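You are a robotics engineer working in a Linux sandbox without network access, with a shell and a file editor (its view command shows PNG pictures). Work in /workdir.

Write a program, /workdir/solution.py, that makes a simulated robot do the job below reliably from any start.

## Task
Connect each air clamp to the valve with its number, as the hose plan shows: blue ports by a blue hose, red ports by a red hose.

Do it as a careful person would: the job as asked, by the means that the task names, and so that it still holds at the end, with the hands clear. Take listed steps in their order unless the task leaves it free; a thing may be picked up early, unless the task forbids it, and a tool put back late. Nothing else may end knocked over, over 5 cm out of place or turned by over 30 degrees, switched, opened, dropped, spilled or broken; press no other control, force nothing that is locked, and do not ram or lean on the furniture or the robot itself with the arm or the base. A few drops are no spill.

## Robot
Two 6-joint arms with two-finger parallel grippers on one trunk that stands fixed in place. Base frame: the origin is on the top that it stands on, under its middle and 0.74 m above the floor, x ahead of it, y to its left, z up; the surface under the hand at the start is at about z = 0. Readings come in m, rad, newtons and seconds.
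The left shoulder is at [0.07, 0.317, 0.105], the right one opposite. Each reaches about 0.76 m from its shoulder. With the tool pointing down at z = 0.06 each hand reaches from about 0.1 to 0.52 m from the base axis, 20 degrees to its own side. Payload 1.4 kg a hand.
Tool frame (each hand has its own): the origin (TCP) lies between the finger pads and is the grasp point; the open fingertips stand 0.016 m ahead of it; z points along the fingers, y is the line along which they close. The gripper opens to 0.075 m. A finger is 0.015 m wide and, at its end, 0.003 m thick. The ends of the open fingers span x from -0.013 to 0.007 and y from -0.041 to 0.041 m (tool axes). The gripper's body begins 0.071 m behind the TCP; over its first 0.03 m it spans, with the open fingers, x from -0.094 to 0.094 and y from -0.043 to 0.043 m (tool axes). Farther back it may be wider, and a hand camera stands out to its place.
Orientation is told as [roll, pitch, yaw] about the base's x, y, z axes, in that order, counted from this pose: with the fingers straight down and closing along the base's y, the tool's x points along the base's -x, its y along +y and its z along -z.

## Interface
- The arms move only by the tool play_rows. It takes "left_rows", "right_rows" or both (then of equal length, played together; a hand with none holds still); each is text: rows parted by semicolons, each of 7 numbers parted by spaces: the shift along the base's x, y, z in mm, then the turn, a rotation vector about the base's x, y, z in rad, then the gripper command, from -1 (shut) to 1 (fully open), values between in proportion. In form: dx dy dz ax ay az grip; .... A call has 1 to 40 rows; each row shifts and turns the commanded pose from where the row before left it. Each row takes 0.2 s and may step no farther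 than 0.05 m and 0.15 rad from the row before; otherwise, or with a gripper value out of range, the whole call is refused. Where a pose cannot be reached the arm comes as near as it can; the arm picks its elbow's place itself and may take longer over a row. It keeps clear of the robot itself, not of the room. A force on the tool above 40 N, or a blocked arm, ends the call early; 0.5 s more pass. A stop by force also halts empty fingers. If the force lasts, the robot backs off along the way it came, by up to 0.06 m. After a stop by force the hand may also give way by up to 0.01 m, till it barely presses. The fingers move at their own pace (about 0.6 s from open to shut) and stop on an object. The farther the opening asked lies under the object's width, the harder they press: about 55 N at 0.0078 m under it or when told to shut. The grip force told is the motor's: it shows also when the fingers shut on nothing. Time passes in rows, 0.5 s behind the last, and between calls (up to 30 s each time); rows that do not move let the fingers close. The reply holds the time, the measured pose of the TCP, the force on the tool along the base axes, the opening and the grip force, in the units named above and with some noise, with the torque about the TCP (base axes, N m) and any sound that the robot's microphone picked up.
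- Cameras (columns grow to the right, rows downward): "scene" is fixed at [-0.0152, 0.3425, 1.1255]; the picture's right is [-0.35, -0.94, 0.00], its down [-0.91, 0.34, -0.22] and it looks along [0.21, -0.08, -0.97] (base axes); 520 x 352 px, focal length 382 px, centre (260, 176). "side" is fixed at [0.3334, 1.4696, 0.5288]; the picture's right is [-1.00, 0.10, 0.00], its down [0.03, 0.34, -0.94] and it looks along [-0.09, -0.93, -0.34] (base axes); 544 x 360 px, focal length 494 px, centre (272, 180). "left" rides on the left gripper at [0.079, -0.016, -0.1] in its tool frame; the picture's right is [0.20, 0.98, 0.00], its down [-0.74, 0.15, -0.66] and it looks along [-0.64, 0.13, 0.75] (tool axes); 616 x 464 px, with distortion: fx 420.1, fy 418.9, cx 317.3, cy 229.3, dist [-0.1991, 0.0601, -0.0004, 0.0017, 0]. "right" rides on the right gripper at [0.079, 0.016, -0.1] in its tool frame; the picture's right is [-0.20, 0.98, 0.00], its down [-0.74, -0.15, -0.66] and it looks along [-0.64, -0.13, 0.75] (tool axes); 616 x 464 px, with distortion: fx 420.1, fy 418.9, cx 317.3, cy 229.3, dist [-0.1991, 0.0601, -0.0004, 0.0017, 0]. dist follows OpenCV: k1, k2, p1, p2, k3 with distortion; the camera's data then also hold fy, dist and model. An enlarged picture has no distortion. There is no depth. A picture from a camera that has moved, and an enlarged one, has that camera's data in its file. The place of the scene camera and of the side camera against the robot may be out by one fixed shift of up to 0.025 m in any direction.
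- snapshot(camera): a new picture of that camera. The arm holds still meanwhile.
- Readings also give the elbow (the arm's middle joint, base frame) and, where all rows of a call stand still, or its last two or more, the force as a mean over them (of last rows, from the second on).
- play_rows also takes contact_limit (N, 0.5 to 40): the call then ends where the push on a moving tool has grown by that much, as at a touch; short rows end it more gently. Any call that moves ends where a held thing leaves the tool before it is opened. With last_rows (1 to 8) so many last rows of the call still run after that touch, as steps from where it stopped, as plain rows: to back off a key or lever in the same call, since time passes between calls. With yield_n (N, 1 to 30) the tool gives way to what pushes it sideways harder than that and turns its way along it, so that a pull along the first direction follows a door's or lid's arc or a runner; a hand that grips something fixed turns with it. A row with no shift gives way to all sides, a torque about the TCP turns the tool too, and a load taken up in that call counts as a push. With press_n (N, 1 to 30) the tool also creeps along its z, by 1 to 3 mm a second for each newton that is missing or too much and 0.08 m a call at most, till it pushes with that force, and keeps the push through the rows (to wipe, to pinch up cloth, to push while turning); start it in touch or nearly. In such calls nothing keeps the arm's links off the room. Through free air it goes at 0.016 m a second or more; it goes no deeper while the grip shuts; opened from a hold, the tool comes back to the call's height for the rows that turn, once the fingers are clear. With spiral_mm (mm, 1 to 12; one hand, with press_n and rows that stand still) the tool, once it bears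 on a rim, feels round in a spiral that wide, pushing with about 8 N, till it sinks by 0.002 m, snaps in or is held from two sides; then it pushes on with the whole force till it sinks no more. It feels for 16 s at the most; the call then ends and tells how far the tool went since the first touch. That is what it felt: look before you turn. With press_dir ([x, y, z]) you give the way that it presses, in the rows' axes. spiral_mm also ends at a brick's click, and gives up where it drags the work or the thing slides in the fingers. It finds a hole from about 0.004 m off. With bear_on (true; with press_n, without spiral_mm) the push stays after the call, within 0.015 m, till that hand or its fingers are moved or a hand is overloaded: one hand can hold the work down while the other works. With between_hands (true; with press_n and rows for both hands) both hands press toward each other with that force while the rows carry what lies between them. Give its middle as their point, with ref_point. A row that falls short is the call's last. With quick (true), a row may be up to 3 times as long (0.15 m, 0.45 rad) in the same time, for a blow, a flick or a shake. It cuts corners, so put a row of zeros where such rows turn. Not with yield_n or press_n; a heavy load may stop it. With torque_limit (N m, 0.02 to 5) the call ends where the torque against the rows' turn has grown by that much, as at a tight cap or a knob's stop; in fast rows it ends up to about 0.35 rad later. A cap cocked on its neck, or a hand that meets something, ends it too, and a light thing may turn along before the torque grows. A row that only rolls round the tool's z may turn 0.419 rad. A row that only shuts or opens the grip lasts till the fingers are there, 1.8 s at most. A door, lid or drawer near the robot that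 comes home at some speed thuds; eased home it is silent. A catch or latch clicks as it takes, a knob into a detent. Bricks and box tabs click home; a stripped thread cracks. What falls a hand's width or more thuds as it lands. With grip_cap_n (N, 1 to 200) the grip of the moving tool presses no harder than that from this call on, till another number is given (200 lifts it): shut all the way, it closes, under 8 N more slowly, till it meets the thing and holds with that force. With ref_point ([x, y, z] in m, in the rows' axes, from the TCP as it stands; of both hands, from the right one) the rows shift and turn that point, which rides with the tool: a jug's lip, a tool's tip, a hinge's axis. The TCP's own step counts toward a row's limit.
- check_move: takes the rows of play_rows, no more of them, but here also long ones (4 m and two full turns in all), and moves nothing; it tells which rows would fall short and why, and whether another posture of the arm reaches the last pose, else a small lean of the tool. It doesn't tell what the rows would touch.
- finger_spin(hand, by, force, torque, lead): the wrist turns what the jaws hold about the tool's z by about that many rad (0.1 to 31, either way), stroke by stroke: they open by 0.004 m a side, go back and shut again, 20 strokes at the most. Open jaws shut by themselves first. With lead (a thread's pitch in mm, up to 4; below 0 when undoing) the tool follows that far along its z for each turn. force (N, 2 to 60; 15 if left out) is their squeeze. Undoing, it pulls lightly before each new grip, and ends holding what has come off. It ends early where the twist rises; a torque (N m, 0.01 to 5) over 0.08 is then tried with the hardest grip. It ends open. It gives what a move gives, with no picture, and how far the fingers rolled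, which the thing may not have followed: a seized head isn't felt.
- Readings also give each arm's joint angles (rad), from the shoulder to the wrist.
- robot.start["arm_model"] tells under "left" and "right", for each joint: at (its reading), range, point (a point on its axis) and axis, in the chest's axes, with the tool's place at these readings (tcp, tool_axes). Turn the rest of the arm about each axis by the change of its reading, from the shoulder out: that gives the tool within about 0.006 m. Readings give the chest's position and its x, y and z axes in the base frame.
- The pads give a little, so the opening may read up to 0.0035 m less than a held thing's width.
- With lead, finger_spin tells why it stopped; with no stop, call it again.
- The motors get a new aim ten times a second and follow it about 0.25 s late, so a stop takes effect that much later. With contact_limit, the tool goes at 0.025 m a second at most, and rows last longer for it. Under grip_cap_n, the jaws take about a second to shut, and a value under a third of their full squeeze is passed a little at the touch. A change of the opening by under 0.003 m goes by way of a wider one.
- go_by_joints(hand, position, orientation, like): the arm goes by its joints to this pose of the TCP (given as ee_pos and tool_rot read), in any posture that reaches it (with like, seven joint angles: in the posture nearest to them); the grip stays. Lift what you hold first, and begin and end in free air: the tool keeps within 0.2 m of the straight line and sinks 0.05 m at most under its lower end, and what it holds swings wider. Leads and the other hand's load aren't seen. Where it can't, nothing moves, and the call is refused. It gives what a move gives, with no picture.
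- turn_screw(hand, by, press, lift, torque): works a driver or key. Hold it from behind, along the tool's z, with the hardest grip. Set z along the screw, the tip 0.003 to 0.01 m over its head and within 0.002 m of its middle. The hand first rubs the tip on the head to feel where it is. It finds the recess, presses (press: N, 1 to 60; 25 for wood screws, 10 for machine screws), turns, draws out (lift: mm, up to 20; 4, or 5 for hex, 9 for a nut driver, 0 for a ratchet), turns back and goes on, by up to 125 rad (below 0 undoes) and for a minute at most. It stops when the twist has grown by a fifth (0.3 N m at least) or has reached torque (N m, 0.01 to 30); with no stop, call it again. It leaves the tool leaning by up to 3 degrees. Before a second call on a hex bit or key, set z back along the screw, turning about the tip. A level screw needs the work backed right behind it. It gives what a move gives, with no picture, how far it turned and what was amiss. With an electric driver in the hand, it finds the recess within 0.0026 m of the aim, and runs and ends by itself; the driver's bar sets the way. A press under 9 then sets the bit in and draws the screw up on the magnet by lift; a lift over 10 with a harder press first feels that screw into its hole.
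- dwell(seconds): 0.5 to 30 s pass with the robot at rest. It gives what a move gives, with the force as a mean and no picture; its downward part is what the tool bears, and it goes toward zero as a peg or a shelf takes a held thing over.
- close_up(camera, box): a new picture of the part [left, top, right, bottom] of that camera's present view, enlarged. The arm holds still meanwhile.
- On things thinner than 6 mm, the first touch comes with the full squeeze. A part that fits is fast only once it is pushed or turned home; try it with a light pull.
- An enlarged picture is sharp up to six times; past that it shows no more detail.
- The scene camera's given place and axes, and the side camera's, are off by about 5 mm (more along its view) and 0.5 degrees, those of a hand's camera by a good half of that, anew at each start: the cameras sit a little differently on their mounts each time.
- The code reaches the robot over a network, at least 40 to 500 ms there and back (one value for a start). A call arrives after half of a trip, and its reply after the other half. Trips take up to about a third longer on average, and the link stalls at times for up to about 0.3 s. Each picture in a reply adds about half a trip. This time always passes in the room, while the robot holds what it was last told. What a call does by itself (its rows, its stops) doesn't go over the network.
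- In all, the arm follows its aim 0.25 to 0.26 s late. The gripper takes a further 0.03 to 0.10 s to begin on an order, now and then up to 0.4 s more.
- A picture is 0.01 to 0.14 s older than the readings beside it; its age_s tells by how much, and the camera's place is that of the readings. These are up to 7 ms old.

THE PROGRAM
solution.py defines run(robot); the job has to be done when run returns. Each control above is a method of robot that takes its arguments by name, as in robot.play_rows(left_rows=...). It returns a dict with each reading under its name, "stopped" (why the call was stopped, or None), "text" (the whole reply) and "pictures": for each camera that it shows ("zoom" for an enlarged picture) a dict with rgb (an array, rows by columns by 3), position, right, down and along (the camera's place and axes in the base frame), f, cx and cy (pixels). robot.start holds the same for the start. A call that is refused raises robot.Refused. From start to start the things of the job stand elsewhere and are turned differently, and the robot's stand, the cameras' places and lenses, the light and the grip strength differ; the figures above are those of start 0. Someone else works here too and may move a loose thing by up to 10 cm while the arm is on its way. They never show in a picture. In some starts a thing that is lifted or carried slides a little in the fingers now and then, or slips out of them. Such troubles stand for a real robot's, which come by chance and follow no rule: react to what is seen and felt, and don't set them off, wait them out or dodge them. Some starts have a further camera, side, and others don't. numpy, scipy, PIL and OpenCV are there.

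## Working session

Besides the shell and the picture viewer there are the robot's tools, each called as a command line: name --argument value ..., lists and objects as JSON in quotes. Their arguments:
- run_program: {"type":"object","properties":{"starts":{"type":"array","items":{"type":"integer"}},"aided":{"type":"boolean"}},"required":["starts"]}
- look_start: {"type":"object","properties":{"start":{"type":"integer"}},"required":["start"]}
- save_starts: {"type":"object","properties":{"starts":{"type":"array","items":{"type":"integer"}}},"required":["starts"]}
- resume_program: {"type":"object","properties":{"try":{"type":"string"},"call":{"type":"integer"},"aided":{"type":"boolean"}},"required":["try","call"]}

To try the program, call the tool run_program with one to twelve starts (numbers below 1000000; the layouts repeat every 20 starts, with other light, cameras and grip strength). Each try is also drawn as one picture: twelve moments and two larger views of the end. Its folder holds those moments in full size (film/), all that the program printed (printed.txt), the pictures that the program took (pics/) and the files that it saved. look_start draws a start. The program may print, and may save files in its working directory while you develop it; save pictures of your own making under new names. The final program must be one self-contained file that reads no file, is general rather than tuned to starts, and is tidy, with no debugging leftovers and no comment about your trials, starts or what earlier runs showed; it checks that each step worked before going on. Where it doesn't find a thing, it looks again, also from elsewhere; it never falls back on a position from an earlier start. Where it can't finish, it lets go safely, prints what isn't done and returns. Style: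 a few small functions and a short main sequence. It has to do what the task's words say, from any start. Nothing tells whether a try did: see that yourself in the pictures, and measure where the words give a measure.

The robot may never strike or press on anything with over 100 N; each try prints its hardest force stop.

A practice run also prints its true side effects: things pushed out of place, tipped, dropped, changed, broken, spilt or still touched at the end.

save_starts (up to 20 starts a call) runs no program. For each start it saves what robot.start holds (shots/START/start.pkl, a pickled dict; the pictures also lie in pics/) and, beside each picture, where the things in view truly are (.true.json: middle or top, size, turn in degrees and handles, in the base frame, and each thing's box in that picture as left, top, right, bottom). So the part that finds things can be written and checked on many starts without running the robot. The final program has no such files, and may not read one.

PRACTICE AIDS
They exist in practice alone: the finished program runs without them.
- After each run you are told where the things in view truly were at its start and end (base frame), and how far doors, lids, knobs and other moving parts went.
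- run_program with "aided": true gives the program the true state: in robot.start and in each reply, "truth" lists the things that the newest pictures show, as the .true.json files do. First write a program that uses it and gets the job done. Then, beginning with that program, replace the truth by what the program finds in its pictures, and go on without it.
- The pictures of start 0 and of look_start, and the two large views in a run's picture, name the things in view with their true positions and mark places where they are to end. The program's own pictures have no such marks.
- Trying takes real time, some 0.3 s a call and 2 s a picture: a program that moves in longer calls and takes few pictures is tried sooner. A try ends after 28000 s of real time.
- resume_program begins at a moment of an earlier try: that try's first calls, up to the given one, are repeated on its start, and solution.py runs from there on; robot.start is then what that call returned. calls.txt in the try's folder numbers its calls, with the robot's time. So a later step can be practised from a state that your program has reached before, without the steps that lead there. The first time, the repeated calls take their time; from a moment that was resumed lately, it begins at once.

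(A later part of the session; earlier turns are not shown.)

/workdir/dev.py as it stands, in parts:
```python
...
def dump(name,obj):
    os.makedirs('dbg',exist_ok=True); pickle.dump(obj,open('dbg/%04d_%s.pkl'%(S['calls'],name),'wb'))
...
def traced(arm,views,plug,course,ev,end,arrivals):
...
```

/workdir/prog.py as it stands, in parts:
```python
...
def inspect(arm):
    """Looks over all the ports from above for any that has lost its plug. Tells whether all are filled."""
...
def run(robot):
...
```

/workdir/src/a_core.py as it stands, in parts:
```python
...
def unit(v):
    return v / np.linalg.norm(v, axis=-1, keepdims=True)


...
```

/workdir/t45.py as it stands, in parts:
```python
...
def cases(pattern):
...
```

```bash
cd /workdir && grep -v "   \. " runs/054_start226/log.txt | grep -v "before\|near \|caught\|press 9\|pivot\|straight\|ring\|rise" | cut -c1-170 | awk '$1>90 && $1<520' | head -190
```

```text
  91  181.8 survey b(22,272,8)-90 b(62,274,8)-90 r(206,264,8)-110 r(173,276,8)-80
  91  181.8 trace 6 355444456666666666666666666666666666666653666 denied 0.18 end [  5.6 160.2  70.7] 
  91  181.8 trace 6 5666666666666666666665666666666666666666554444555 denied 0.05 end [145.3 100.7  68.2] (144,96):2.69/50
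  91  181.8 votes ('valve', 1, 'red') 6 3
  91  181.8 ===== ('clamp', 1, 'blue')
  94  188.6 survey b(-102,287,8)180 b(20,273,8)-80 b(59,274,8)-80 b(-95,314,8)180 r(167,277,8)-110 r(204,264,8)-110
  96  196.3 lying [ 58.7 269.6   8.4] [ 0.07 -1.   -0.02] 0.82 1 TRUE [0.417, 0.513, 0.007] yaw -176.0 tilt 90 | true-mine [ 3.12 -1.04 -1.91] mine -177/89
 101  204.4 touch [-2.64 -5.33  3.6 ] 21.84 skew 5 lean 17 tilt 0
 104  207.7 held [ 0.2 -0.8 10.4] phi 63 was 72 support 0.56 TRUE [0.417, 0.512, 0.04] yaw -173.0 tilt 85 | true-mine [ 3.02 -0.2  -8.83] mine -171/80
 107  215.5 held [ 1.8 -0.9 11.2] phi 81 was 63 support 0.66 TRUE [0.372, 0.384, 0.083] yaw 115.0 tilt 12 | true-mine [7.37 4.06 2.01] mine -212/25
 111  226.4 set down [-40.9 233.6  21.3] h-90 [ 0.42 -1.29  8.4 ]
 116  233.8 set down [-21.7 239.4  21.3] h-90 [-5.52 -5.93  9.35]
 121  241.3 set down [ -2.5 245.1  21.3] h-90 [-9.  -9.2 13.2]
 124  246.9 rolled True
 126  248.5 lying [ -9.4 235.8   1.8] [-0.1   0.99 -0.12] 0.46 1 TRUE [0.35, 0.479, 0.007] yaw -176.0 tilt 90 | true-mine [  5.4 -14.4   5.3] mine 6/83
 126  248.5 reseat [ -5.2  -1.7 -13.6]
 131  262.5 FAILED ('clamp', 1, 'blue') the fingers did not close on the plug
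 135  266.5 ===== ('clamp', 1, 'blue')
 137  270.6 standing ('clamp', 1, 'blue') [-0.6  0.  12.1] 0.08
 141  278.0 survey b(14,231,8)-70 b(-43,222,8)-70 b(-7,230,8)-90
 143  282.4 lying [ 11.  227.1   9.5] [ 0.38 -0.93 -0.01] 0.81 2 TRUE [0.371, 0.471, 0.007] yaw -158.0 tilt 90 | true-mine [ 3.04 -1.19 -3.09] mine -158/90
 149  292.9 touch [ 3.75 -2.44  5.82] 25.32 skew 0 lean 33 tilt 0
 153  299.3 raked [ 1.07 -4.83  2.47]
 156  302.2 held [ 0.5 -0.3 13.1] phi 61 was 58 support 0.53 TRUE [0.387, 0.483, 0.032] yaw -145.0 tilt 94 | true-mine [ 3.77 -1.28 -5.63] mine -153/93
 160  311.9 held [ 1.6 -0.8 13.8] phi 70 was 61 support 0.58 TRUE [0.372, 0.376, 0.082] yaw 30.0 tilt 8 | true-mine [ 6.69 -3.09  1.18] mine -256/12
 169  327.1 held [-1.1  0.1 14.7] phi 54 was 58 support 0.64 TRUE [0.372, 0.377, 0.067] yaw 29.0 tilt 5 | true-mine [ 7.13 -3.98  6.78] mine -96/4
 170  330.5 press 16 0 0 [ -7.3  -0.5 -13.4] False
 171  332.6 press 21 0 0 [ -7.5   0.3 -14.9] False
 172  334.2 FORCESTOP sed its limit at 51 N (the readings are from after the stop); the commanded pose is now the measured one connect>insert>plug_in>press_home>push>foll
 172  334.2 press 24 -2 0 [-14.3   2.7  -3.7] False
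 173  334.2 gap ('clamp', 1, 'blue') [-0.   0.6 10.9] 0.23
 173  334.2 MISSED stuck
 176  337.6 held [-1.   0.1 15.2] phi 70 was 54 support 0.67 TRUE [0.371, 0.379, 0.079] yaw 30.0 tilt 10 | true-mine [ 4.38 -2.95  1.8 ] mine -270/14
 180  345.1 held [-2.2  0.4 16.5] phi 66 was 70 support 0.82 TRUE [0.374, 0.386, 0.081] yaw 86.0 tilt 21 | true-mine [ 2.85 -2.72  1.22] mine -214/21
 189  359.9 held [-3.2  0.5 15.8] phi 46 was 45 support 0.57 TRUE [0.364, 0.376, 0.059] yaw 82.0 tilt 4 | true-mine [ 5.49 -0.2   3.67] mine 17/0
 190  362.6 press 16 0 0 [  5.5   3.  -18.6] True
 194  367.3 standing ('clamp', 1, 'blue') [-0.46 -0.22 -0.34] 0.43
 195  370.1 ===== ('valve', 1, 'blue')
 198  374.7 survey b(-39,207,8)-160 b(-33,262,8)-120 b(-51,271,8)-150 r(212,265,8)-100
 200  378.6 survey b(-52,275,8)-150 b(-40,208,8)-160 b(-35,265,8)-110 r(210,265,8)-110 r(173,280,8)-110
 200  378.6 trace 2 222222222222222222222222222222212222111222222 denied 0.11 end [-44.7 197.8  94.6] 
 202  382.2 survey b(-42,206,8)-160
 202  382.2 trace 3 333333333333333333333333333333233333332222222 denied 0.21 end [-31.6 220.4  76.7] 
 204  386.5 survey b(-35,263,8)-120 b(-54,271,8)-150 b(-43,206,8)-140
 204  386.5 trace 4 444444444444444444444444444443444443444422233 denied 0.27 end [ -4.4 222.   14.1] 
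 206  390.9 survey b(-53,274,8)-150 b(-41,208,8)-160 b(-36,264,8)-110 r(171,279,8)-110
 206  390.9 trace 5 555545555555555555555555555555435554332333333 denied 0.54 end [-47.6 203.9  92.7] 
 208  398.2 survey b(-54,273,8)-150 b(-37,262,8)-120 b(-39,206,8)-160 r(167,275,8)-110
 208  398.2 trace 6 666666666666666666666666666666646663443456665 denied 0.43 end [-48.9 202.5   1.7] 
 208  398.2 tow 7 [-48.9 202.5   1.7] at [-44.9 210.   45.7] way 23 slope 0.02 h-157 b0 0.15
 216  413.8 hose width 0.00 [-1.19 -0.88 -7.47]
 216  413.8 FAILED ('valve', 1, 'blue') the fingers did not close on the hose
 223  422.8 survey b(-47,206,8)-170 b(-35,265,8)-110 b(-51,274,8)-150 r(211,267,8)-110
 225  427.5 survey b(-53,275,8)-150 b(-49,206,8)-170 b(-35,264,8)-120 r(170,279,8)-100
 225  427.5 trace 2 222222222222222222222222222222222221111111100 denied 0.14 end [199.8 290.1   7.1] 
 227  431.6 survey b(-34,265,8)-110 r(213,267,8)-110
 227  431.6 trace 3 3333322333333333333333333222223333333333333333322222 denied 0.01 end [-46.3 204.5  15. ] (-47,206):1.69/53
 229  438.0 lying [-53.8 202.4  12.1] [-0.93 -0.23 -0.28] 0.76 1 TRUE [0.3, 0.45, 0.01] yaw -50.0 tilt 73 | true-mine [ 5.38 -2.41 -0.99] mine -257/74
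 235  448.0 touch [-1.84  1.59  1.44] 25.29 skew 8 lean 17 tilt -10
 237  451.4 raked [ 0.29 -1.67 -3.81]
 239  453.8 FAILED ('valve', 1, 'blue') the fingers did not close on the plug
 246  466.3 survey b(-74,207,8)-170
 248  469.6 survey b(-75,207,8)-170 b(-53,271,8)-150 b(-38,263,8)-110 r(207,261,8)-110
 248  469.6 trace 2 222222222222222222222222222211112222222221222 denied 0.11 end [-82.2 208.8  -1.2] 
 250  473.9 survey b(-74,210,8)-170 b(-36,262,8)-120 r(171,275,8)-110 r(208,262,8)-110
 250  473.9 trace 3 333333333333333333333333333333333332333332222 denied 0.13 end [-71.2 198.1  52. ] 
 252  478.4 survey b(-37,267,8)-110 b(-72,211,8)-160 r(170,277,8)-110 r(205,264,8)-100
 252  478.4 trace 4 444444444444444444443444444444444443444432222 denied 0.18 end [-90.4 217.6  55.3] 
 254  483.4 survey b(-50,272,8)-150 b(-37,265,8)-120 r(209,264,8)-100
 254  483.4 trace 5 555555555555555555555555555555555554555332222 denied 0.30 end [-92.1 217.6  59.2] 
 256  489.0 survey b(-75,208,8)-170 b(-38,263,8)-110 b(-54,272,8)-150
 256  489.0 trace 6 6666666666666666666666666666666666646666434566 denied 0.25 end [-73.8 209.9   3. ] (-74,207):2.48/46
 256  489.0 tow 4 [-73.8 209.9   3. ] at [-73.4 213.   36.8] way 20 slope 0.17 h-160 b15 0.91
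 261  502.8 hose width 9.30 [ 0.28 -1.29 -8.37]
 261  502.8 tow to [-105.1  279.    25.2] h100
 266  511.6 hose width 0.10
 285  540.7 inspected 3
 285  540.7 ===== ('valve', 1, 'blue')
 287  549.1 standing ('valve', 1, 'blue') [ 0.51 -0.01 -2.68] 0.05
 291  556.4 survey b(-73,213,8)-170 b(-34,267,8)-120 r(174,279,8)-90
 293  560.4 survey b(-73,213,8)-170 b(-48,274,8)-150 b(-35,266,8)-120 r(214,265,8)-100 r(176,277,8)-110
 293  560.4 trace 2 222222222222222222222222222222222222222222222 denied 0.01 end [ 58.5 219.5  93.8] 
 295  563.6 survey b(-76,214,8)-170 b(-52,274,8)-150 b(-37,265,8)-120 r(211,266,8)-110 r(173,279,8)-110
 295  563.6 trace 3 33333333333333333333333333333333333333333333333333333333 denied 0.04 end [-78.7 209.4  12.3] (-73,213):1.85/56
 297  570.8 lying [-81.7 210.3   6.9] [-0.97 -0.24 -0.05] 0.85 1 TRUE [0.273, 0.457, 0.007] yaw -76.0 tilt 90 | true-mine [ 6.45 -3.38 -0.27] mine -256/87
 302  579.4 touch [1.35 1.55 0.72] 17.70 skew 5 lean 23 tilt 0
 305  582.2 held [ 9.5  0.8 15.5] phi 68 was 68 support 0.75 TRUE [0.267, 0.457, 0.044] yaw -75.0 tilt 91 | true-mine [ 6.13 -3.14 -0.62] mine -253/90
 308  590.6 held [ 9.5  0.7 16. ] phi 70 was 68 support 0.90 TRUE [0.47, 0.344, 0.082] yaw 5.0 tilt 12 | true-mine [ 1.36 -4.34  0.89] mine -241/12
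 308  590.6 FAILED ('valve', 1, 'blue') the plug does not sit well between the fingers
 312  601.3 set down [ 75.5 244.3  21.7] h-70 [ 1.98 -0.57 -3.15]
 314  604.1 ===== ('valve', 1, 'blue')
 316  608.5 standing ('valve', 1, 'blue') [ 0.72  0.11 -3.07] 0.07
 320  616.5 survey b(118,223,8)-60 b(-61,276,8)-150 b(-49,266,8)-120 r(173,280,8)-110
 322  621.1 survey b(117,220,8)-60 b(-60,270,8)-160 r(173,281,8)-100
 322  621.1 trace 2 222222222222222222222222222222222222222222222 denied 0.02 end [-34.7 267.8  76.9] 
 324  626.1 survey b(-63,273,8)-150 b(-51,262,8)-120
 324  626.1 trace 3 333333333333333333333333333333333332222223333 denied 0.03 end [-12.4 387.7   5.1] 
 326  629.8 survey b(119,220,8)-60 b(-61,273,8)-150 r(174,277,8)-110
 326  629.8 trace 4 444444444444444444444444444444344444333333444 denied 0.07 end [-11.9 375.7  11.2] 
 328  633.4 survey 
 328  633.4 trace 5 55555555555555555555555545555555555555454434444323 denied 0.25 end [114.1 228.6   8.9] (118,223):2.27/50
 328  633.4 tow 9 [114.1 228.6   8.9] at [ 61.5 270.7  17.5] way -7 slope 0.01 h173 b0 0.15
 336  651.8 hose width 3.50 [ 1.2   0.72 -1.09]
 336  651.8 tow to [-24.6 317.7  25.5] h110
 338  656.8 hose width 3.50
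 343  665.0 survey b(1,254,8)-50 b(-50,262,8)-120 b(-65,270,8)-150 r(168,275,8)-110
 345  668.3 survey b(-1,254,8)-60 b(-51,260,8)-120 b(-64,269,8)-150
 345  668.3 trace 2 222222222222222222222222222221112222222222222 denied 0.01 end [-44.1 268.6  -1.4] 
 347  672.7 survey b(2,255,8)-60 b(-49,264,8)-120 b(-63,273,8)-140 r(170,278,8)-110
 347  672.7 trace 3 333333333333333333333333333322233333332333333 denied 0.03 end [-45.1 256.3   5.8] (-50,262):1.78/45
 349  679.8 lying [-54.4 256.6   9.8] [-0.54 -0.84 -0.08] 0.86 2 TRUE [0.302, 0.501, 0.008] yaw -28.0 tilt 86 | true-mine [ 5.17 -1.63 -1.98] mine -213/86
 353  686.6 touch [-1.16 -2.81  2.23] 21.94 skew 0 lean 17 tilt 0
 355  689.9 raked [-2.99 -0.06  0.37]
 358  692.7 held [-0.9  0.3 11.4] phi 71 was 72 support 0.65 TRUE [0.315, 0.499, 0.043] yaw -30.0 tilt 87 | true-mine [ 5.41 -1.63 -2.23] mine -214/88
 362  702.9 held [-0.5  0.2 11.3] phi 73 was 72 support 0.75 TRUE [0.474, 0.348, 0.081] yaw -4.0 tilt 16 | true-mine [ 3.09 -3.13  0.52] mine -237/18
 373  719.6 held [-2.4  0.1 10.4] phi 50 was 55 support 0.57 TRUE [0.464, 0.345, 0.059] yaw -24.0 tilt 7 | true-mine [ 7.36 -1.37  4.52] mine -61/6
 374  723.0 press 16 0 0 [  6.5   3.1 -21.3] False
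 375  724.9 press 21 0 0 [  7.4   2.9 -25.2] True
 379  730.0 standing ('valve', 1, 'blue') [-1.   -0.56  0.21] 0.48
 383  738.3 survey r(214,266,8)-110
 385  741.7 survey b(46,204,8)170 b(119,119,52)110 r(212,266,8)-110 r(173,279,8)-100
 385  741.7 trace 2 222222222222222222222222222222222222222222222 denied 0.01 end [ 56.  130.7 226.5] 
 385  741.7 trace 2 222222222222222222222222222222222222222222221 denied 0.03 end [199.9 151.6  54.8] 
 387  746.7 survey b(147,130,20)170 r(203,246,8)-120
 387  746.7 trace 3 222333333333333333333333333333333333333333333 denied 0.02 end [ 20.7 128.9  66.1] 
 387  746.7 trace 3 333333333333333333333333333333333333333333322 denied 0.01 end [142.6 117.1  13.8] 
 389  753.6 survey b(47,202,8)170 b(125,116,52)120 r(171,276,8)-110 r(208,263,8)-110
 389  753.6 trace 4 333344444444444444444444444444444444444444444 denied 0.02 end [ 20.8 129.1  62.9] 
 389  753.6 trace 4 444444444444444444444444444444444444444444332 denied 0.04 end [142.9 116.1  14.5] 
 391  757.9 survey b(48,204,8)170 r(209,263,8)-110 r(171,277,8)-110
 391  757.9 trace 5 444455555555555555554555555555555555555554443 denied 0.18 end [ 31.6 129.1   5.2] 
 391  757.9 trace 5 555555555555555555555555555555555555555554444 denied 0.06 end [122.7  90.   46.8] 
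 393  762.5 survey b(44,205,8)170 r(207,265,8)-110 r(169,278,8)-110
 393  762.5 trace 6 555566666666666666666666666666666666666666566 denied 0.07 end [ 11.8 138.8  55.9] 
 393  762.5 trace 6 666666666666666656666666666666666566666555555 denied 0.08 end [111.2  90.6  64.4] 
 393  762.5 votes ('valve', 1, 'blue') 6 0
 393  762.5 ===== ('clamp', 2, 'red')
 396  768.6 survey b(43,203,8)170 b(117,117,52)110 r(207,265,8)-110 r(169,278,8)-110
 398  775.8 lying [206.4 262.5   9.8] [-0.32 -0.95  0.01] 0.82 1 TRUE [0.561, 0.503, 0.007] yaw 162.0 tilt 90 | true-mine [ 1.98 -3.57 -3.54] mine -199/91
 401  781.6 touch [-0.06  1.29 -0.28] 20.71 skew 0 lean -12 tilt -10
 405  785.8 held [ 3.5 -0.1 10.3] phi 103 was 102 support 0.78 TRUE [0.552, 0.502, 0.04] yaw 160.0 tilt 89 | true-mine [ 3.03 -3.01 -4.22] mine -199/89
 407  791.8 set down [139.3 231.   21.3] h-60 [ 0.8  -0.53 -0.3 ]
 411  799.8 rolled True
 413  801.1 lying [139.9 224.8  10. ] [ 0.37 -0.91  0.2 ] 0.72 1 TRUE [0.499, 0.468, 0.01] yaw -136.0 tilt 102 | true-mine [ 2.17 -1.43 -1.94] mine -158/101
 413  801.1 reseat [ 2.58  2.36 -2.27]
 418  807.6 held [ 4.9  0.4 16.2] phi 66 was 57 support 0.72 TRUE [0.502, 0.467, 0.045] yaw -131.0 tilt 102 | true-mine [ 3.05 -1.27 -1.86] mine -149/99
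 422  817.8 held [ 5.  -0.  16.8] phi 70 was 66 support 0.92 TRUE [0.269, 0.412, 0.083] yaw 104.0 tilt 11 | true-mine [ 3.35 -3.46  1.96] mine -195/12
 431  831.0 held [ 4.1  0.2 17.4] phi 53 was 58 support 0.79 TRUE [0.264, 0.408, 0.059] yaw 99.0 tilt 6 | true-mine [ 4.6  -1.2   4.63] mine -10/5
 432  833.5 press 16 0 0 [  1.3   2.9 -15.3] False
 433  835.0 press 21 0 0 [  2.3   2.7 -18.3] True
 437  840.3 standing ('clamp', 2, 'red') [-0.16 -0.06 -0.36] 0.56
 438  842.3 ===== ('valve', 2, 'red')
 441  847.3 survey 
 443  852.1 survey b(47,206,8)160
 443  852.1 trace 2 222222222222222222222222222222222222222222222 denied 0.01 end [ 55.  215.4  -0.9] 
 445  855.5 survey b(48,205,8)160 b(90,177,20)100 r(71,212,8)-10
 445  855.5 trace 3 3333333333333333333333333333333333333333333333322 denied 0.01 end [ 68.4 210.8   4.4] (71,212):1.91/49
 447  859.9 lying [ 68.6 207.6   9.3] [ 0.98 -0.2   0.02] 0.91 1 TRUE [0.431, 0.455, 0.007] yaw 79.0 tilt 90 | true-mine [ 1.52 -2.25 -3.07] mine -102/91
 452  869.2 touch [ 8.16 -1.95  7.81] 27.16 skew 20 lean 33 tilt 0
 455  874.3 raked [ 2.89 -3.41 -0.37]
 458  877.1 held [ 2.1  0.1 12.7] phi 104 was 58 support 0.14 TRUE [0.432, 0.468, 0.038] yaw 61.0 tilt 96 | true-mine [-1.42 -0.96 -4.58] mine -122/136
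 458  877.1 held [-4.22  0.77  9.02] phi 62 was 58 support 0.54 TRUE [0.432, 0.468, 0.038] yaw 61.0 tilt 96 | true-mine [ 3.47 -3.3  -0.13] mine -120/93
 458  877.1 FAILED ('valve', 2, 'red') the plug does not sit well between the fingers
 462  884.1 set down [ 59.9 250.9  20.4] h-30 [-0.53 -0.09 -2.31]
 464  886.9 ===== ('valve', 2, 'red')
 466  892.4 standing ('valve', 2, 'red') [ 0.17 -0.15 -3.  ] 0.06
 470  900.1 survey b(100,176,20)60 r(61,247,8)0
 472  904.4 survey 
 472  904.4 trace 2 222222222222222222222222222222222222222222222211 denied 0.01 end [ 52.6 248.    5.2] (61,247):1.20/50
 474  908.0 survey b(48,205,8)170 b(93,175,20)70 r(59,253,8)0
 474  908.0 trace 3 333333333333333333333333333333333333333333333312 denied 0.04 end [ 53.4 246.9   8.3] (59,253):1.86/48 (61,247):1.86/48
 476  912.8 lying [ 57.2 249.    9.1] [ 1.   -0.06  0.01] 0.91 1 TRUE [0.42, 0.497, 0.007] yaw 88.0 tilt 90 | true-mine [ 1.6  -2.54 -2.86] mine -94/91
 479  918.8 touch [ 0.19 -1.45 -0.5 ] 18.67 skew 20 lean 33 tilt 0
 482  921.6 held [ 2.9  0.4 13.1] phi 64 was 58 support 0.86 TRUE [0.421, 0.494, 0.047] yaw 67.0 tilt 96 | true-mine [ 1.91 -1.7  -2.35] mine -114/96
 486  933.3 held [ 2.9  0.7 13.1] phi 64 was 64 support 0.91 TRUE [0.504, 0.278, 0.082] yaw -83.0 tilt 9 | true-mine [ 1.64 -5.21 -0.01] mine -257/8
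 491  944.5 press 16 0 0 [  5.6   1.6 -25. ] False
 492  946.6 press 21 0 0 [  7.    1.5 -27.7] True
 496  951.7 standing ('valve', 2, 'red') [-0.58  0.13  0.11] 0.61
 497  954.6 ===== ('clamp', 2, 'blue')
 500  961.6 survey 
 502  964.8 survey b(46,204,8)170 b(92,173,20)60
 504  974.5 lying [ 91.9 173.5  22.9] [ 0.57  0.8  -0.17] 0.75 1 TRUE [0.452, 0.424, 0.021] yaw -36.0 tilt 77 | true-mine [ 2.02 -5.54 -1.47] mine -36/80
 508  982.1 touch [ 0.29 -0.6  -0.02] 32.25 skew 30 lean -12 tilt 0
 511  985.1 held [-1.6 -1.1 10. ] phi 100 was 102 support 0.18 TRUE [0.45, 0.423, 0.052] yaw -6.0 tilt 90 | true-mine [  2.6 -13.9  -7.4] mine -5/88
 511  985.1 held [-3.  -1.3 10.3] phi 111 was 102 support 0.20 TRUE [0.45, 0.423, 0.052] yaw -6.0 tilt 90 | true-mine [  3.  -12.4  -8.6] mine -5/99
 511  985.1 FAILED ('clamp', 2, 'blue') the plug is not seen between the fingers
 518 1004.0 set down [100.4 229.6  19.8] h-50 [  6.6 -28.2  10.9]
```

```bash
cd /workdir && sed -n '/^def hose_map/,$p' src/c_plugs.py | head -5; grep -n "^def " src/c_plugs.py; sed -n '120,210p' src/c_plugs.py; cat t45.py; python3 - <<'E'
import cv2,numpy as np
a=cv2.imread('runs/054_start226/dbg/0347_trace.jpg'); b=cv2.imread('runs/054_start226/dbg/0393_trace.jpg')
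cv2.imwrite('tmp/a.jpg',np.vstack([a,b[:,:1848],b[:,1848:]]))
E
```

```text
3:def apart(a, b):
7:def likeness(view, colour, centres, axes):
23:def spot_plugs(view, middle, half, colour, least):
38:def edges(*groups):
45:def ring_outline(eye):
50:def plug_outline(eye, flanks=True):
67:def held_outline(eye):
71:def find_edges(view, colour, points, tangents, outward, brassy, reach):
87:def align(view, colour, outline, centre, axes, prior):
106:def fit_plug(view, guesses, outline, prior):
118:def fit_ring(view, key):
128:def edge_map(view, colour, places, *groups):
138:def rise(view, key):
155:def hose_evidence(arm, views, colour):
169:def trace(arm, views, plug, least=0.0):
199:def crowding(arm, views, course):
    port = PORTS[key]
    rings = find_rings(view, port, 0.01, key[2]) or [(port, 0)]
    support, centre, _ = align(view, key[2], ring_outline, rings[0][0], np.eye(3),
                               lambda c, a: np.c_[(c - port) / [0.005, 0.005, 0.002], a[:, :2] / 0.005])
    dev.drawfit(view, centre, _, ring_outline, support, "ring")  #D
    return centre, support


def edge_map(view, colour, places, *groups):
    """For each of the places, how clearly the colour ends along these edges if they lie there."""
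    points, tangents, outward, _ = edges(*groups)
    normals = unit(np.cross(tangents, view.eye - places[0, 0]))
    normals *= 0.0004 * np.sign(dot(normals, outward))[:, None]
    paint = view.rgb @ np.float32([1, -1, 0] if colour == "red" else [-1, 0, 1])
    inner, outer = (sample(paint, view.project(places.reshape(-1, 1, 3) + points + way * normals)) for way in (-1, 1))
    return np.tanh(2.5 * (inner - outer) / (np.percentile(paint, 99.5) + 20)).mean(1).reshape(places.shape[:2])


def rise(view, key):
    """How high the plug in this port stands over its seat, seen from afar, or None if it is hidden."""
    front, (z, x) = unit((view.eye - PORTS[key]) * [1, 1, 0]), np.mgrid[-0.012:0.022:0.00025, -0.009:0.009:0.0004]
    places, gaps = PORTS[key] + z[..., None] * UP + x[..., None] * np.cross(UP, front), np.arange(-6, 40)
    rim, arc, sides = (turn(UP, np.linspace(-half, half, count)) @ front for half, count in ((1.9, 30), (1.1, 12), (np.pi / 2, 2)))
    ring = edge_map(view, key[2], places, (0.0115 * rim, np.cross(UP, rim), rim, PAINT, True))
    sleeve = edge_map(view, key[2], places + (TIP - DEPTH) * UP,
                      (SLEEVE_R * arc - SLEEVE * UP, np.cross(UP, arc), -UP, PAINT, True),
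                      (SLEEVE_R * sides[:, None] + np.linspace(-0.006, 0.008, 5)[:, None] * UP, UP, sides[:, None], PAINT, True),
                      (SLEEVE * UP - 0.0062 * arc, np.cross(UP, arc), UP, PAINT, np.abs(arc @ front)[:, None] < 0.8))
    sleeves = np.array([np.roll(ndimage.maximum_filter(sleeve, (1, 3)), -gap, 0) for gap in gaps])
    best = np.unravel_index((ring + sleeves).argmax(), sleeves.shape)
    dev.log("rise", key, gaps[best[0]] / 4, float(ring[best[1:]]), float(sleeves[best]))  #D
    dev.save("rise", view.rgb)  #D
    return gaps[best[0]] * 0.00025 if min(ring[best[1:]], sleeves[best]) > 0.3 and (ring + sleeves)[best] > 1 else None


def hose_evidence(arm, views, colour):
    """A function that tells of points in how many of the pictures a hose is seen there, and in how many it is seen not to be."""
    gaps = [cv2.distanceTransform(np.uint8(tint(view.rgb, colour) < 0.2), cv2.DIST_L2, 3) for view in views]

    def evidence(points):
        shown, denied = 0, 0
        for view, gap in zip(views, gaps):
            pixels = view.project(points)
            match = np.exp(-(sample(gap, pixels, 99) * np.linalg.norm(points - view.eye, axis=-1) / view.focal[0] / 0.0025) ** 2)
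            shown, denied = shown + match, denied + (1 - match) * sample(arm.unhidden, pixels)
        return shown, denied
    return evidence


def trace(arm, views, plug, least=0.0):
    """Follows a plug's hose through space. Gives its course, which points of it are sure, and the loose plug that it ends at."""
    evidence, arrivals = hose_evidence(arm, views, plug.colour), []
    ends = [other for other in arm.loose if other.colour == plug.colour and apart(other, plug) > 0.012]
    courses, ways, merits = (plug.centre - 0.012 * plug.axis)[None, None], -plug.axis[None], np.zeros(1)
    for strides in range(1, STRIDES[1]):
        turned = unit(ways[:, None] + np.r_[np.zeros((1, 3)), arm.dice.normal(0, 0.3, (49, 3))])
        points = courses[:, -1:] + STRIDE * turned
        shown, denied = evidence(points)
        gains = merits[:, None] + np.interp(shown, [0, 1, 2, 3, 6], [0, 0.3, 1.3, 2, 3]) - 0.6 * denied - 3 * (1 - dot(turned, ways[:, None]))
        best = np.argsort(-gains.ravel())[:3000]
        firsts = np.unique(np.round(points.reshape(-1, 3)[best] / 0.003) @ [1, 1e3, 1e6], return_index=True)[1]
        old, new = np.divmod(best[np.sort(firsts)][:300], 50)
        ways, points = turned[old, new], points[old, new]
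        retraced = (np.linalg.norm(courses[old, :-3] - points[:, None], axis=-1) < 0.008).any(1)
        courses = np.concatenate([courses[old], points[:, None]], 1)
        merits = gains[old, new] - 2 * retraced - 300 * np.maximum(height(points, -0.004) - 0.002 - points[:, 2], 0)
        if strides == STRIDES[0]:
            arrivals.append((-np.inf, courses[merits.argmax()], None))
        for end in ends if strides >= STRIDES[0] else ():
            there = (np.linalg.norm(points - end.centre, axis=1) < 0.009) & (ways @ end.axis > 0.6)
            arrivals += [(merit / strides, course, end) for merit, course in zip(merits[there], courses[there])]
    merit, course, end = max(arrivals, key=lambda arrival: arrival[0])
    astray = not end and any(np.linalg.norm(course[-10:] - PORTS[key] - 0.03 * UP, axis=1).min() < 0.01
                             for key in arm.filled if key[2] == plug.colour)
    sure = (evidence(course[None])[0][0] > 1.5) & (not astray)
    dev.traced(arm, views, plug, course, evidence(course[None]), end, arrivals)  #D
    return course, sure, end if sure.mean() > 0.8 and merit > least else None


def crowding(arm, views, course):
    """How much of other hoses hangs round and over each point of a course, from 0 to 1."""
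    low, high = course.min(0) - 0.06, course.max(0) + 0.06
    places = np.mgrid[low[0]:high[0]:0.004, low[1]:high[1]:0.004, 0.02:0.15:0.004].transpose(1, 2, 3, 0)
    places = places.reshape(len(places), -1, 3)
    signs = (hose_evidence(arm, views, colour)(places) for colour in ("blue", "red"))
    offsets = np.concatenate([places[(shown > 1.7) & (denied < 0.6)] for shown, denied in signs])[:, None] - course
    offsets = offsets[np.linalg.norm(offsets, axis=-1).min(1) > 0.02]
    return np.tanh((np.exp(-dot(offsets, offsets * [1, 1, 0]) / 0.04 ** 2) * (offsets[..., 2] > 0)).sum(0) / 100)
import sys,glob,pickle,cv2,numpy as np,time
import prog as P, dev
from prog import *
dev.S['offline']=True
class Fake: pass
def cases(pattern):
    for run in sorted(glob.glob('runs/%s*'%pattern)):
        views=[]
        for f in sorted(glob.glob(run+'/dbg/*trace.pkl')):
            V,plug,loose,un=pickle.load(open(f,'rb'))
            V=[View(dict(p,rgb=p['rgb'].astype(np.float32)),e,a) for p,e,a in V]
            views=V if len(V)==2 else views+V
            arm=Fake(); arm.loose=loose; arm.unhidden=np.float32(un); arm.dice=np.random.default_rng(0)
            yield f,arm,views,plug
if __name__=='__main__':
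    out=[]
    dev.log=lambda *a:out.append(a)
    for f,arm,views,plug in cases(sys.argv[1]):
        if len(views)<3 or abs(plug.centre[0]-0.01)>1e-4: continue
        c,s,end=trace(arm,views,plug); a=out[-1][-1]
        if not end: continue
        arm.loose=arm.loose+[plug]
        c2,s2,back=trace(arm,views,end)
        if back is not plug: print(f[5:-10],len(views),a,'| back',out[-1][-1],'OK' if back is plug else 'none' if not back else 'OTHER')
        else: print('.',end='')
```

View /workdir/tmp/a.jpg

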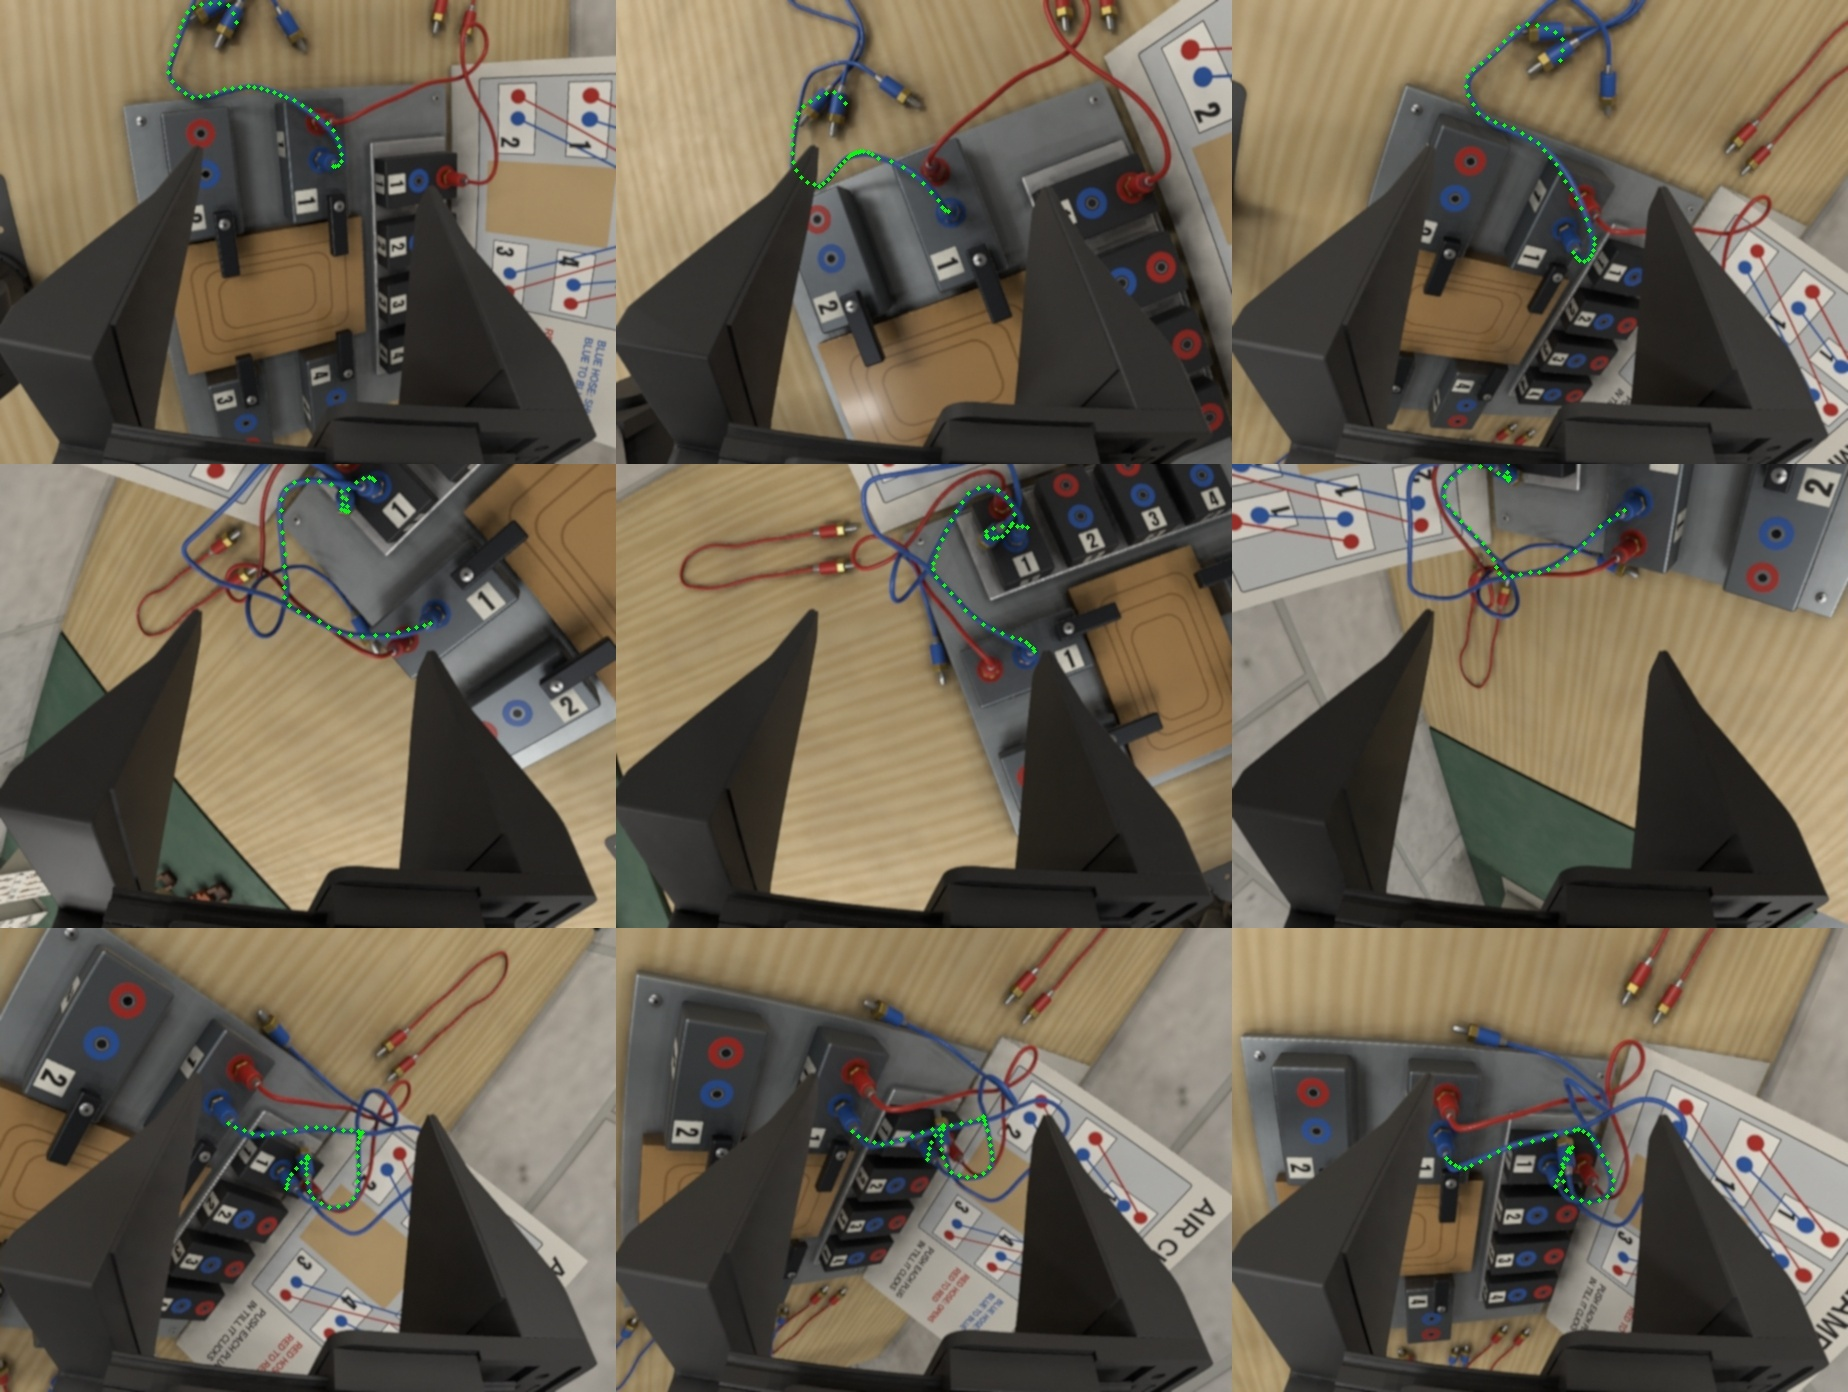

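```bash
cd /workdir && nproc && cat > t50.py <<'E'
import sys,inspect,multiprocessing as mp
from t45 import *
src=inspect.getsource(P.trace)
def variant(new):
    g=dict(P.__dict__); exec(src.replace("(ways @ end.axis > 0.6)",new).replace("    dev.traced(","    dev.S['m']=merit;#("),g); return g['trace']
V=[variant("(ways @ end.axis > 0.6)"),variant("(unit(points - courses[:, -5]) @ end.axis > 0.75)"),variant("(unit(points - courses[:, -5]) @ end.axis > 0.85)")]
def job(run):
    cv2.setNumThreads(1); out=[]
    for f,arm,views,plug in cases(run[5:]):
        if len(views)<3 or abs(plug.centre[0]-0.01)>1e-4 or any(o.axis[2]==-1 for o in arm.loose): continue
        arm.filled=set(); r=[]
        for t in V:
            arm.dice=np.random.default_rng(0); c,s,e=t(arm,views,plug,1.2+0.15*len(views))
            r.append(None if not e else (int(e.centre[0]*1000),int(e.centre[1]*1000),len(c),round(float(dev.S['m']),2),round(float(unit(c[-1]-c[-5])@e.axis),2)))
        out.append((f[5:-10].replace('_start',':').replace('/dbg',''),len(views),r))
    return out
if __name__=='__main__':
    runs=sorted(glob.glob('runs/054*')+glob.glob('runs/046*'))
    with mp.Pool(4) as p: R=sum(p.map(job,runs),[])
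    pickle.dump(R,open('tmp/t50.pkl','wb'))
    print(len(R),[sum(r[2][i] is not None for r in R) for i in range(3)])
    for f,n,r in R:
        k=[None if x is None else (round(x[0]/20),round(x[1]/20)) for x in r]
        if len(set(k))>1: print(f,n,*r)
    print(np.bincount([r[2][0][2] for r in R if r[2][0]])[44:])
E
time OMP_NUM_THREADS=1 timeout 500 python3 t50.py
```

```text
2Traceback (most recent call last):
  File "/workdir/t50.py", line 3, in <module>
    src=inspect.getsource(P.trace)
        ^^^^^^^^^^^^^^^^^
AttributeError: 'function' object has no attribute 'getsource'

real	0m1.631s
user	0m0.777s
sys	0m0.169s
```

```bash
cd /workdir && grep -v "   \. " runs/054_start284/log.txt | grep -v "before\|near \|caught\|press 9\|pivot\|straight\|ring\|rise" | sed 's/TRUE.*//' | cut -c1-150 | awk '$2>1330' | head -130; grep "pop" runs/054_*/log.txt | cut -c5-140
```

```text
 741 1339.2 press 16 0 0 [  6.2  -0.3 -25.1] True
 745 1343.4 standing ('valve', 3, 'blue') [-0.65  0.03 -0.05] 0.50
 771 1366.3 raised set()
 784 1391.2 inspected 15
 784 1391.2 ===== ('clamp', 4, 'red')
 787 1395.5 survey 
 789 1403.6 survey 
 789 1403.6 trace 2 122222222222222222222222222222222222222222222 denied 0.03 end [  32.2 -187.4    3.5] 
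 791 1406.8 survey 
 791 1406.8 trace 3 233333333333333333333333333333333333333333222 denied 0.10 end [  21.2 -181.    21.9] 
 793 1410.2 survey 
 793 1410.2 trace 4 244444444444444444444444444444444444444444444 denied 0.05 end [  24.1 -167.5  107.1] 
 795 1413.7 survey 
 795 1413.7 trace 5 355555555555555555555555555555555555555555555 denied 0.08 end [  23.4 -167.4  105.4] 
 797 1417.9 survey 
 797 1417.9 trace 6 466666666666666666666666666666666666666666666 denied 0.07 end [  22.5 -167.8  104.2] 
 797 1417.9 tow 7 [  22.5 -167.8  104.2] at [  72.8 -181.3  106. ] way 169 slope 0.29 h169 b-15 0.50
 805 1434.2 hose width 3.70 [-0.48 -0.82 -9.5 ]
 805 1434.2 tow to [  26.7 -276.3   25.2] h120
 807 1437.7 hose width 3.40
 812 1447.7 survey 
 814 1450.9 survey 
 814 1450.9 trace 2 222222222222222222222222222222222222222222222 denied 0.01 end [ 201.9 -118.8   23.3] 
 816 1454.7 survey 
 816 1454.7 trace 3 333333333333333333333333333333322222223333223 denied 0.25 end [  58.1 -161.   254.1] 
 818 1458.1 survey 
 818 1458.1 trace 4 444444444444444444443333333333333333334444444 denied 0.02 end [  16.1 -180.9   97.2] 
 820 1462.1 survey 
 820 1462.1 trace 5 455555555555555555554444444444444444444555555 denied 0.04 end [  18.1 -187.9   91.7] 
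 822 1466.2 survey 
 822 1466.2 trace 6 466566666666666666665555555555555555555666666 denied 0.05 end [  18.3 -186.5   90.3] 
 822 1466.2 tow 7 [  18.3 -186.5   90.3] at [  51.1 -223.1   80. ] way 142 slope 0.34 h142 b-15 0.65
 828 1478.2 hose width 3.20 [ 0.03 -0.27 -7.06]
 828 1478.2 tow to [  26.7 -276.3   25.2] h120
 830 1481.2 hose width 3.00
 835 1491.3 survey 
 837 1494.3 survey 
 837 1494.3 trace 2 222222222222222222222222222222222222222222222 denied 0.01 end [ 153.8 -113.9  104.8] 
 839 1498.0 survey 
 839 1498.0 trace 3 333333333333333333333333333333333332222233322 denied 0.17 end [  55.7 -152.1  242.7] 
 841 1501.3 survey 
 841 1501.3 trace 4 344444444444444444443333333333333333344444444 denied 0.02 end [  11.6 -170.2   96.5] 
 843 1505.2 survey 
 843 1505.2 trace 5 455555555555555555544444444444444444444555555 denied 0.04 end [  15.8 -188.3   84.7] 
 845 1509.4 survey 
 845 1509.4 trace 6 566666666666666666665555555555555555555666666 denied 0.05 end [  14.2 -187.    86.9] 
 845 1509.4 tow 9 [  14.2 -187.    86.9] at [  56.3 -225.7   60. ] way 161 slope 0.24 h161 b-15 0.74
 852 1522.7 hose width 3.10 [-0.27 -0.66 -7.05]
 852 1522.7 tow to [  25.2 -253.7   25.2] h160
 854 1526.4 hose width 3.10
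 859 1536.0 survey 
 861 1539.0 survey 
 861 1539.0 trace 2 222222222222222222222222222222222222222222222 denied 0.01 end [ 155.7 -100.4   94.9] 
 863 1543.0 survey 
 863 1543.0 trace 3 333333333333333333333333333333222222332122222 denied 0.28 end [ 102.7 -135.5  166.9] 
 865 1546.4 survey 
 865 1546.4 trace 4 444444444444444444444433333333333333344444444 denied 0.03 end [  10.5 -173.1   87.8] 
 867 1550.5 survey 
 867 1550.5 trace 5 455555555555555555555444444444444444444555555 denied 0.04 end [  14.2 -188.7   77.3] 
 869 1554.8 survey 
 869 1554.8 trace 6 466566666666666666665555555555555555556666666 denied 0.08 end [  11.  -181.6   81.2] 
 869 1554.8 tow 6 [  11.  -181.6   81.2] at [  29.  -217.2   69.5] way 134 slope 0.59 h134 b-15 0.90
 874 1566.1 hose width 3.00 [ 0.43 -0.52 -7.41]
 874 1566.1 tow to [   2.7 -269.3   25.2] h120
 876 1569.4 hose width 3.00
 881 1579.9 survey 
 883 1583.2 survey 
 883 1583.2 trace 2 122222222222222222222222222222222222222222222 denied 0.03 end [ 185.1 -108.1   41.3] 
 885 1586.9 survey 
 885 1586.9 trace 3 233333333333333333333333333333332222222222222 denied 0.18 end [  60.6 -172.6  237.5] 
 887 1590.1 survey 
 887 1590.1 trace 4 344444444444444444444333333333333333334444444 denied 0.02 end [   8.4 -181.6   90. ] 
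 889 1594.2 survey 
 889 1594.2 trace 5 455555555555555555554444444444444444445555555 denied 0.04 end [   8.5 -180.3   84.7] 
 891 1599.7 survey 
 891 1599.7 trace 6 455466666666666666665555555555555555556666666 denied 0.06 end [   9.1 -180.8   85.5] 
 891 1599.7 tow 7 [   9.1 -180.8   85.5] at [  26.7 -221.9   67.6] way 145 slope 0.56 h145 b-15 0.79
 897 1614.5 hose width 2.80 [ 0.09  0.47 -9.1 ]
 897 1614.5 tow to [  26.7 -276.3   25.2] h120
 904 1630.8 FAILED ('clamp', 4, 'red') the arm was stopped on its way
 925 1659.6 inspected 15
 925 1659.6 ===== ('clamp', 4, 'red')
 927 1663.1 standing ('clamp', 4, 'red') [ 0.17 -0.38  2.67] 0.45
 932 1669.7 held [ 1.5 -0.5 14.6] phi 47 was 48 support 0.51 
 933 1672.9 press 16 0 0 [  75.8 -152.6  -16.7] False
 934 1674.3 press 21 0 0 [  76.4 -152.8  -20. ] False
 935 1675.5 press 24 -2 0 [  78.1 -153.5  -21.3] False
 936 1676.5 press 24 2 3 [  77.1 -152.7  -20.9] False
 937 1677.8 press 24 1 -3 [  76.7 -153.   -20.7] False
 939 1679.2 gap ('clamp', 4, 'red') [ 1.27  0.36 -0.74] 0.50
 942 1682.6 standing ('clamp', 4, 'red') [-0.95 -1.23  0.37] 0.36
 946 1688.2 held [ 2.5 -0.8 15.5] phi 22 was 48 support 0.43 
 949 1691.3 held [ 2.7 -0.7 15.4] phi 44 was 22 support 0.56 
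 952 1697.1 held [ 4.   0.  16.9] phi 22 was 44 support 0.28 
 952 1697.1 held [ 4.1 -0.2 16.8] phi 19 was 44 support 0.29 
 952 1697.1 FAILED ('clamp', 4, 'red') the plug is not seen between the fingers
 958 1710.3 set down [  44.7 -320.4   21.9] h-120 [-1.58 -2.46  2.53]
 973 1734.7 inspected 15
 973 1734.7 ===== ('clamp', 4, 'red')
 975 1739.7 standing ('clamp', 4, 'red') [-0.13  0.56 -2.74] 0.06
 979 1747.7 survey 
 981 1750.4 survey r(59,-277,8)-150
 981 1750.4 trace 2 222222222222222222222211111111111111111111111 denied 0.00 end [  48.9 -273.7   16.6] 
 983 1753.8 survey 
 983 1753.8 trace 3 233333333333333333333332222222222211111111111 denied 0.02 end [  62.3 -278.9    6.4] (59,-277):1.29/45
 985 1757.6 survey r(64,-276,8)-150
 985 1757.6 trace 4 34444444444444444444433333333333333322222222222 denied 0.04 end [  64.6 -278.9    1.6] (59,-277):1.85/49
 985 1757.6 tow 7 [  64.6 -278.9    1.6] at [ 115.5 -278.1   16.2] way -166 slope 0.01 h-166 b-30 2.15
 993 1774.2 hose width 3.50 [ 0.26 -1.47  3.67]
 993 1774.2 tow to [  25.5 -294.2   24.2] h120
 995 1779.0 hose width 3.50
1000 1789.2 survey r(36,-230,8)160
1002 1792.2 survey 
1002 1792.2 trace 2 122222222222222222222222222222222222222222222 denied 0.02 end [ 163.1 -110.2   89.8] 
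1004 1795.9 survey r(35,-229,8)160
1004 1795.9 trace 3 233333333333333333333322222222222222222222233 denied 0.03 end [  30.4 -223.7    8.7] (36,-230):1.57/46
1006 1802.6 lying [  32.  -227.8   10.9] [-0.95  0.31  0.04] 0.83 1 
1012 1811.2 touch [-0.28 -0.4  -1.95] 17.47 skew 0 lean -2 tilt 0
1015 1813.8 held [0.3  0.2  8.03] phi 93 was 92 support 0.74 
1017 1820.7 set down [  39.9 -229.8   18.5] h50 [ 1.42  1.28 -0.34]
1022 1828.2 rolled True
1024 1829.8 lying [  43.3 -228.4   10.5] [0.62 0.71 0.33] 0.69 1 
1024 1829.8 reseat [-2.99  0.35  0.48]
1031 1838.7 held [ 0.1  0.4 11.8] phi 77 was 57 support 0.60 
1033 1843.8 set down [  38.  -231.8   22. ] h50 [-0.04 -0.35 -1.34]
1037 1850.2 rolled False
1040 1852.6 held [-0.1  0.6 12.1] phi 78 was 57 support 0.70 
1042 1858.2 set down [ -41.7 -231.8   22.4] h60 [ 0.43  1.03 -2.53]
1047 1866.3 rolled True
1049 1867.8 lying [ -36.1 -222.5   11.3] [0.23 0.96 0.19] 0.72 1 
/054_start226/log.txt: 727 1392.1    . 2 p [144.3 -12.9 146.1] h180 b-59 F [-0.7, 2.1, -0.1] M [0.02, 0.04, 0.04] w12.3 g58   heard: pop
/054_start241/log.txt: 573  849.1    . 3 p [101.1 -87.2  86.7] h136 b-51 F [-0.2, -0.3, -0.5] M [-0.03, -0.06, 0.0] w13.7 g60   heard: p
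/054_start256/log.txt: 724 1094.7    . 3 p [ -49.3 -153.6  149.8] h90 b-56 F [-1.1, -0.2, -0.5] M [-0.02, -0.03, 0.0] w14.0 g55   heard:
/054_start273/log.txt: 554  997.0    . 15 p [  69.6 -254.   216.1] h16 b39 F [-2.7, 3.3, -2.4] M [-0.05, -0.01, 0.01] w75.0 g0   heard: 
/054_start273/log.txt: 844 1511.9    . 13 p [-151.8 -228.3  202.8] h241 b35 F [1.7, -0.6, 1.2] M [0.01, -0.01, -0.02] w74.9 g0   heard: 
/054_start284/log.txt: 948 1691.3    . 3 p [   0.2 -166.6   97.6] h215 b-47 F [0.3, 0.1, -1.3] M [-0.06, 0.06, 0.03] w12.2 g53   heard: 
```

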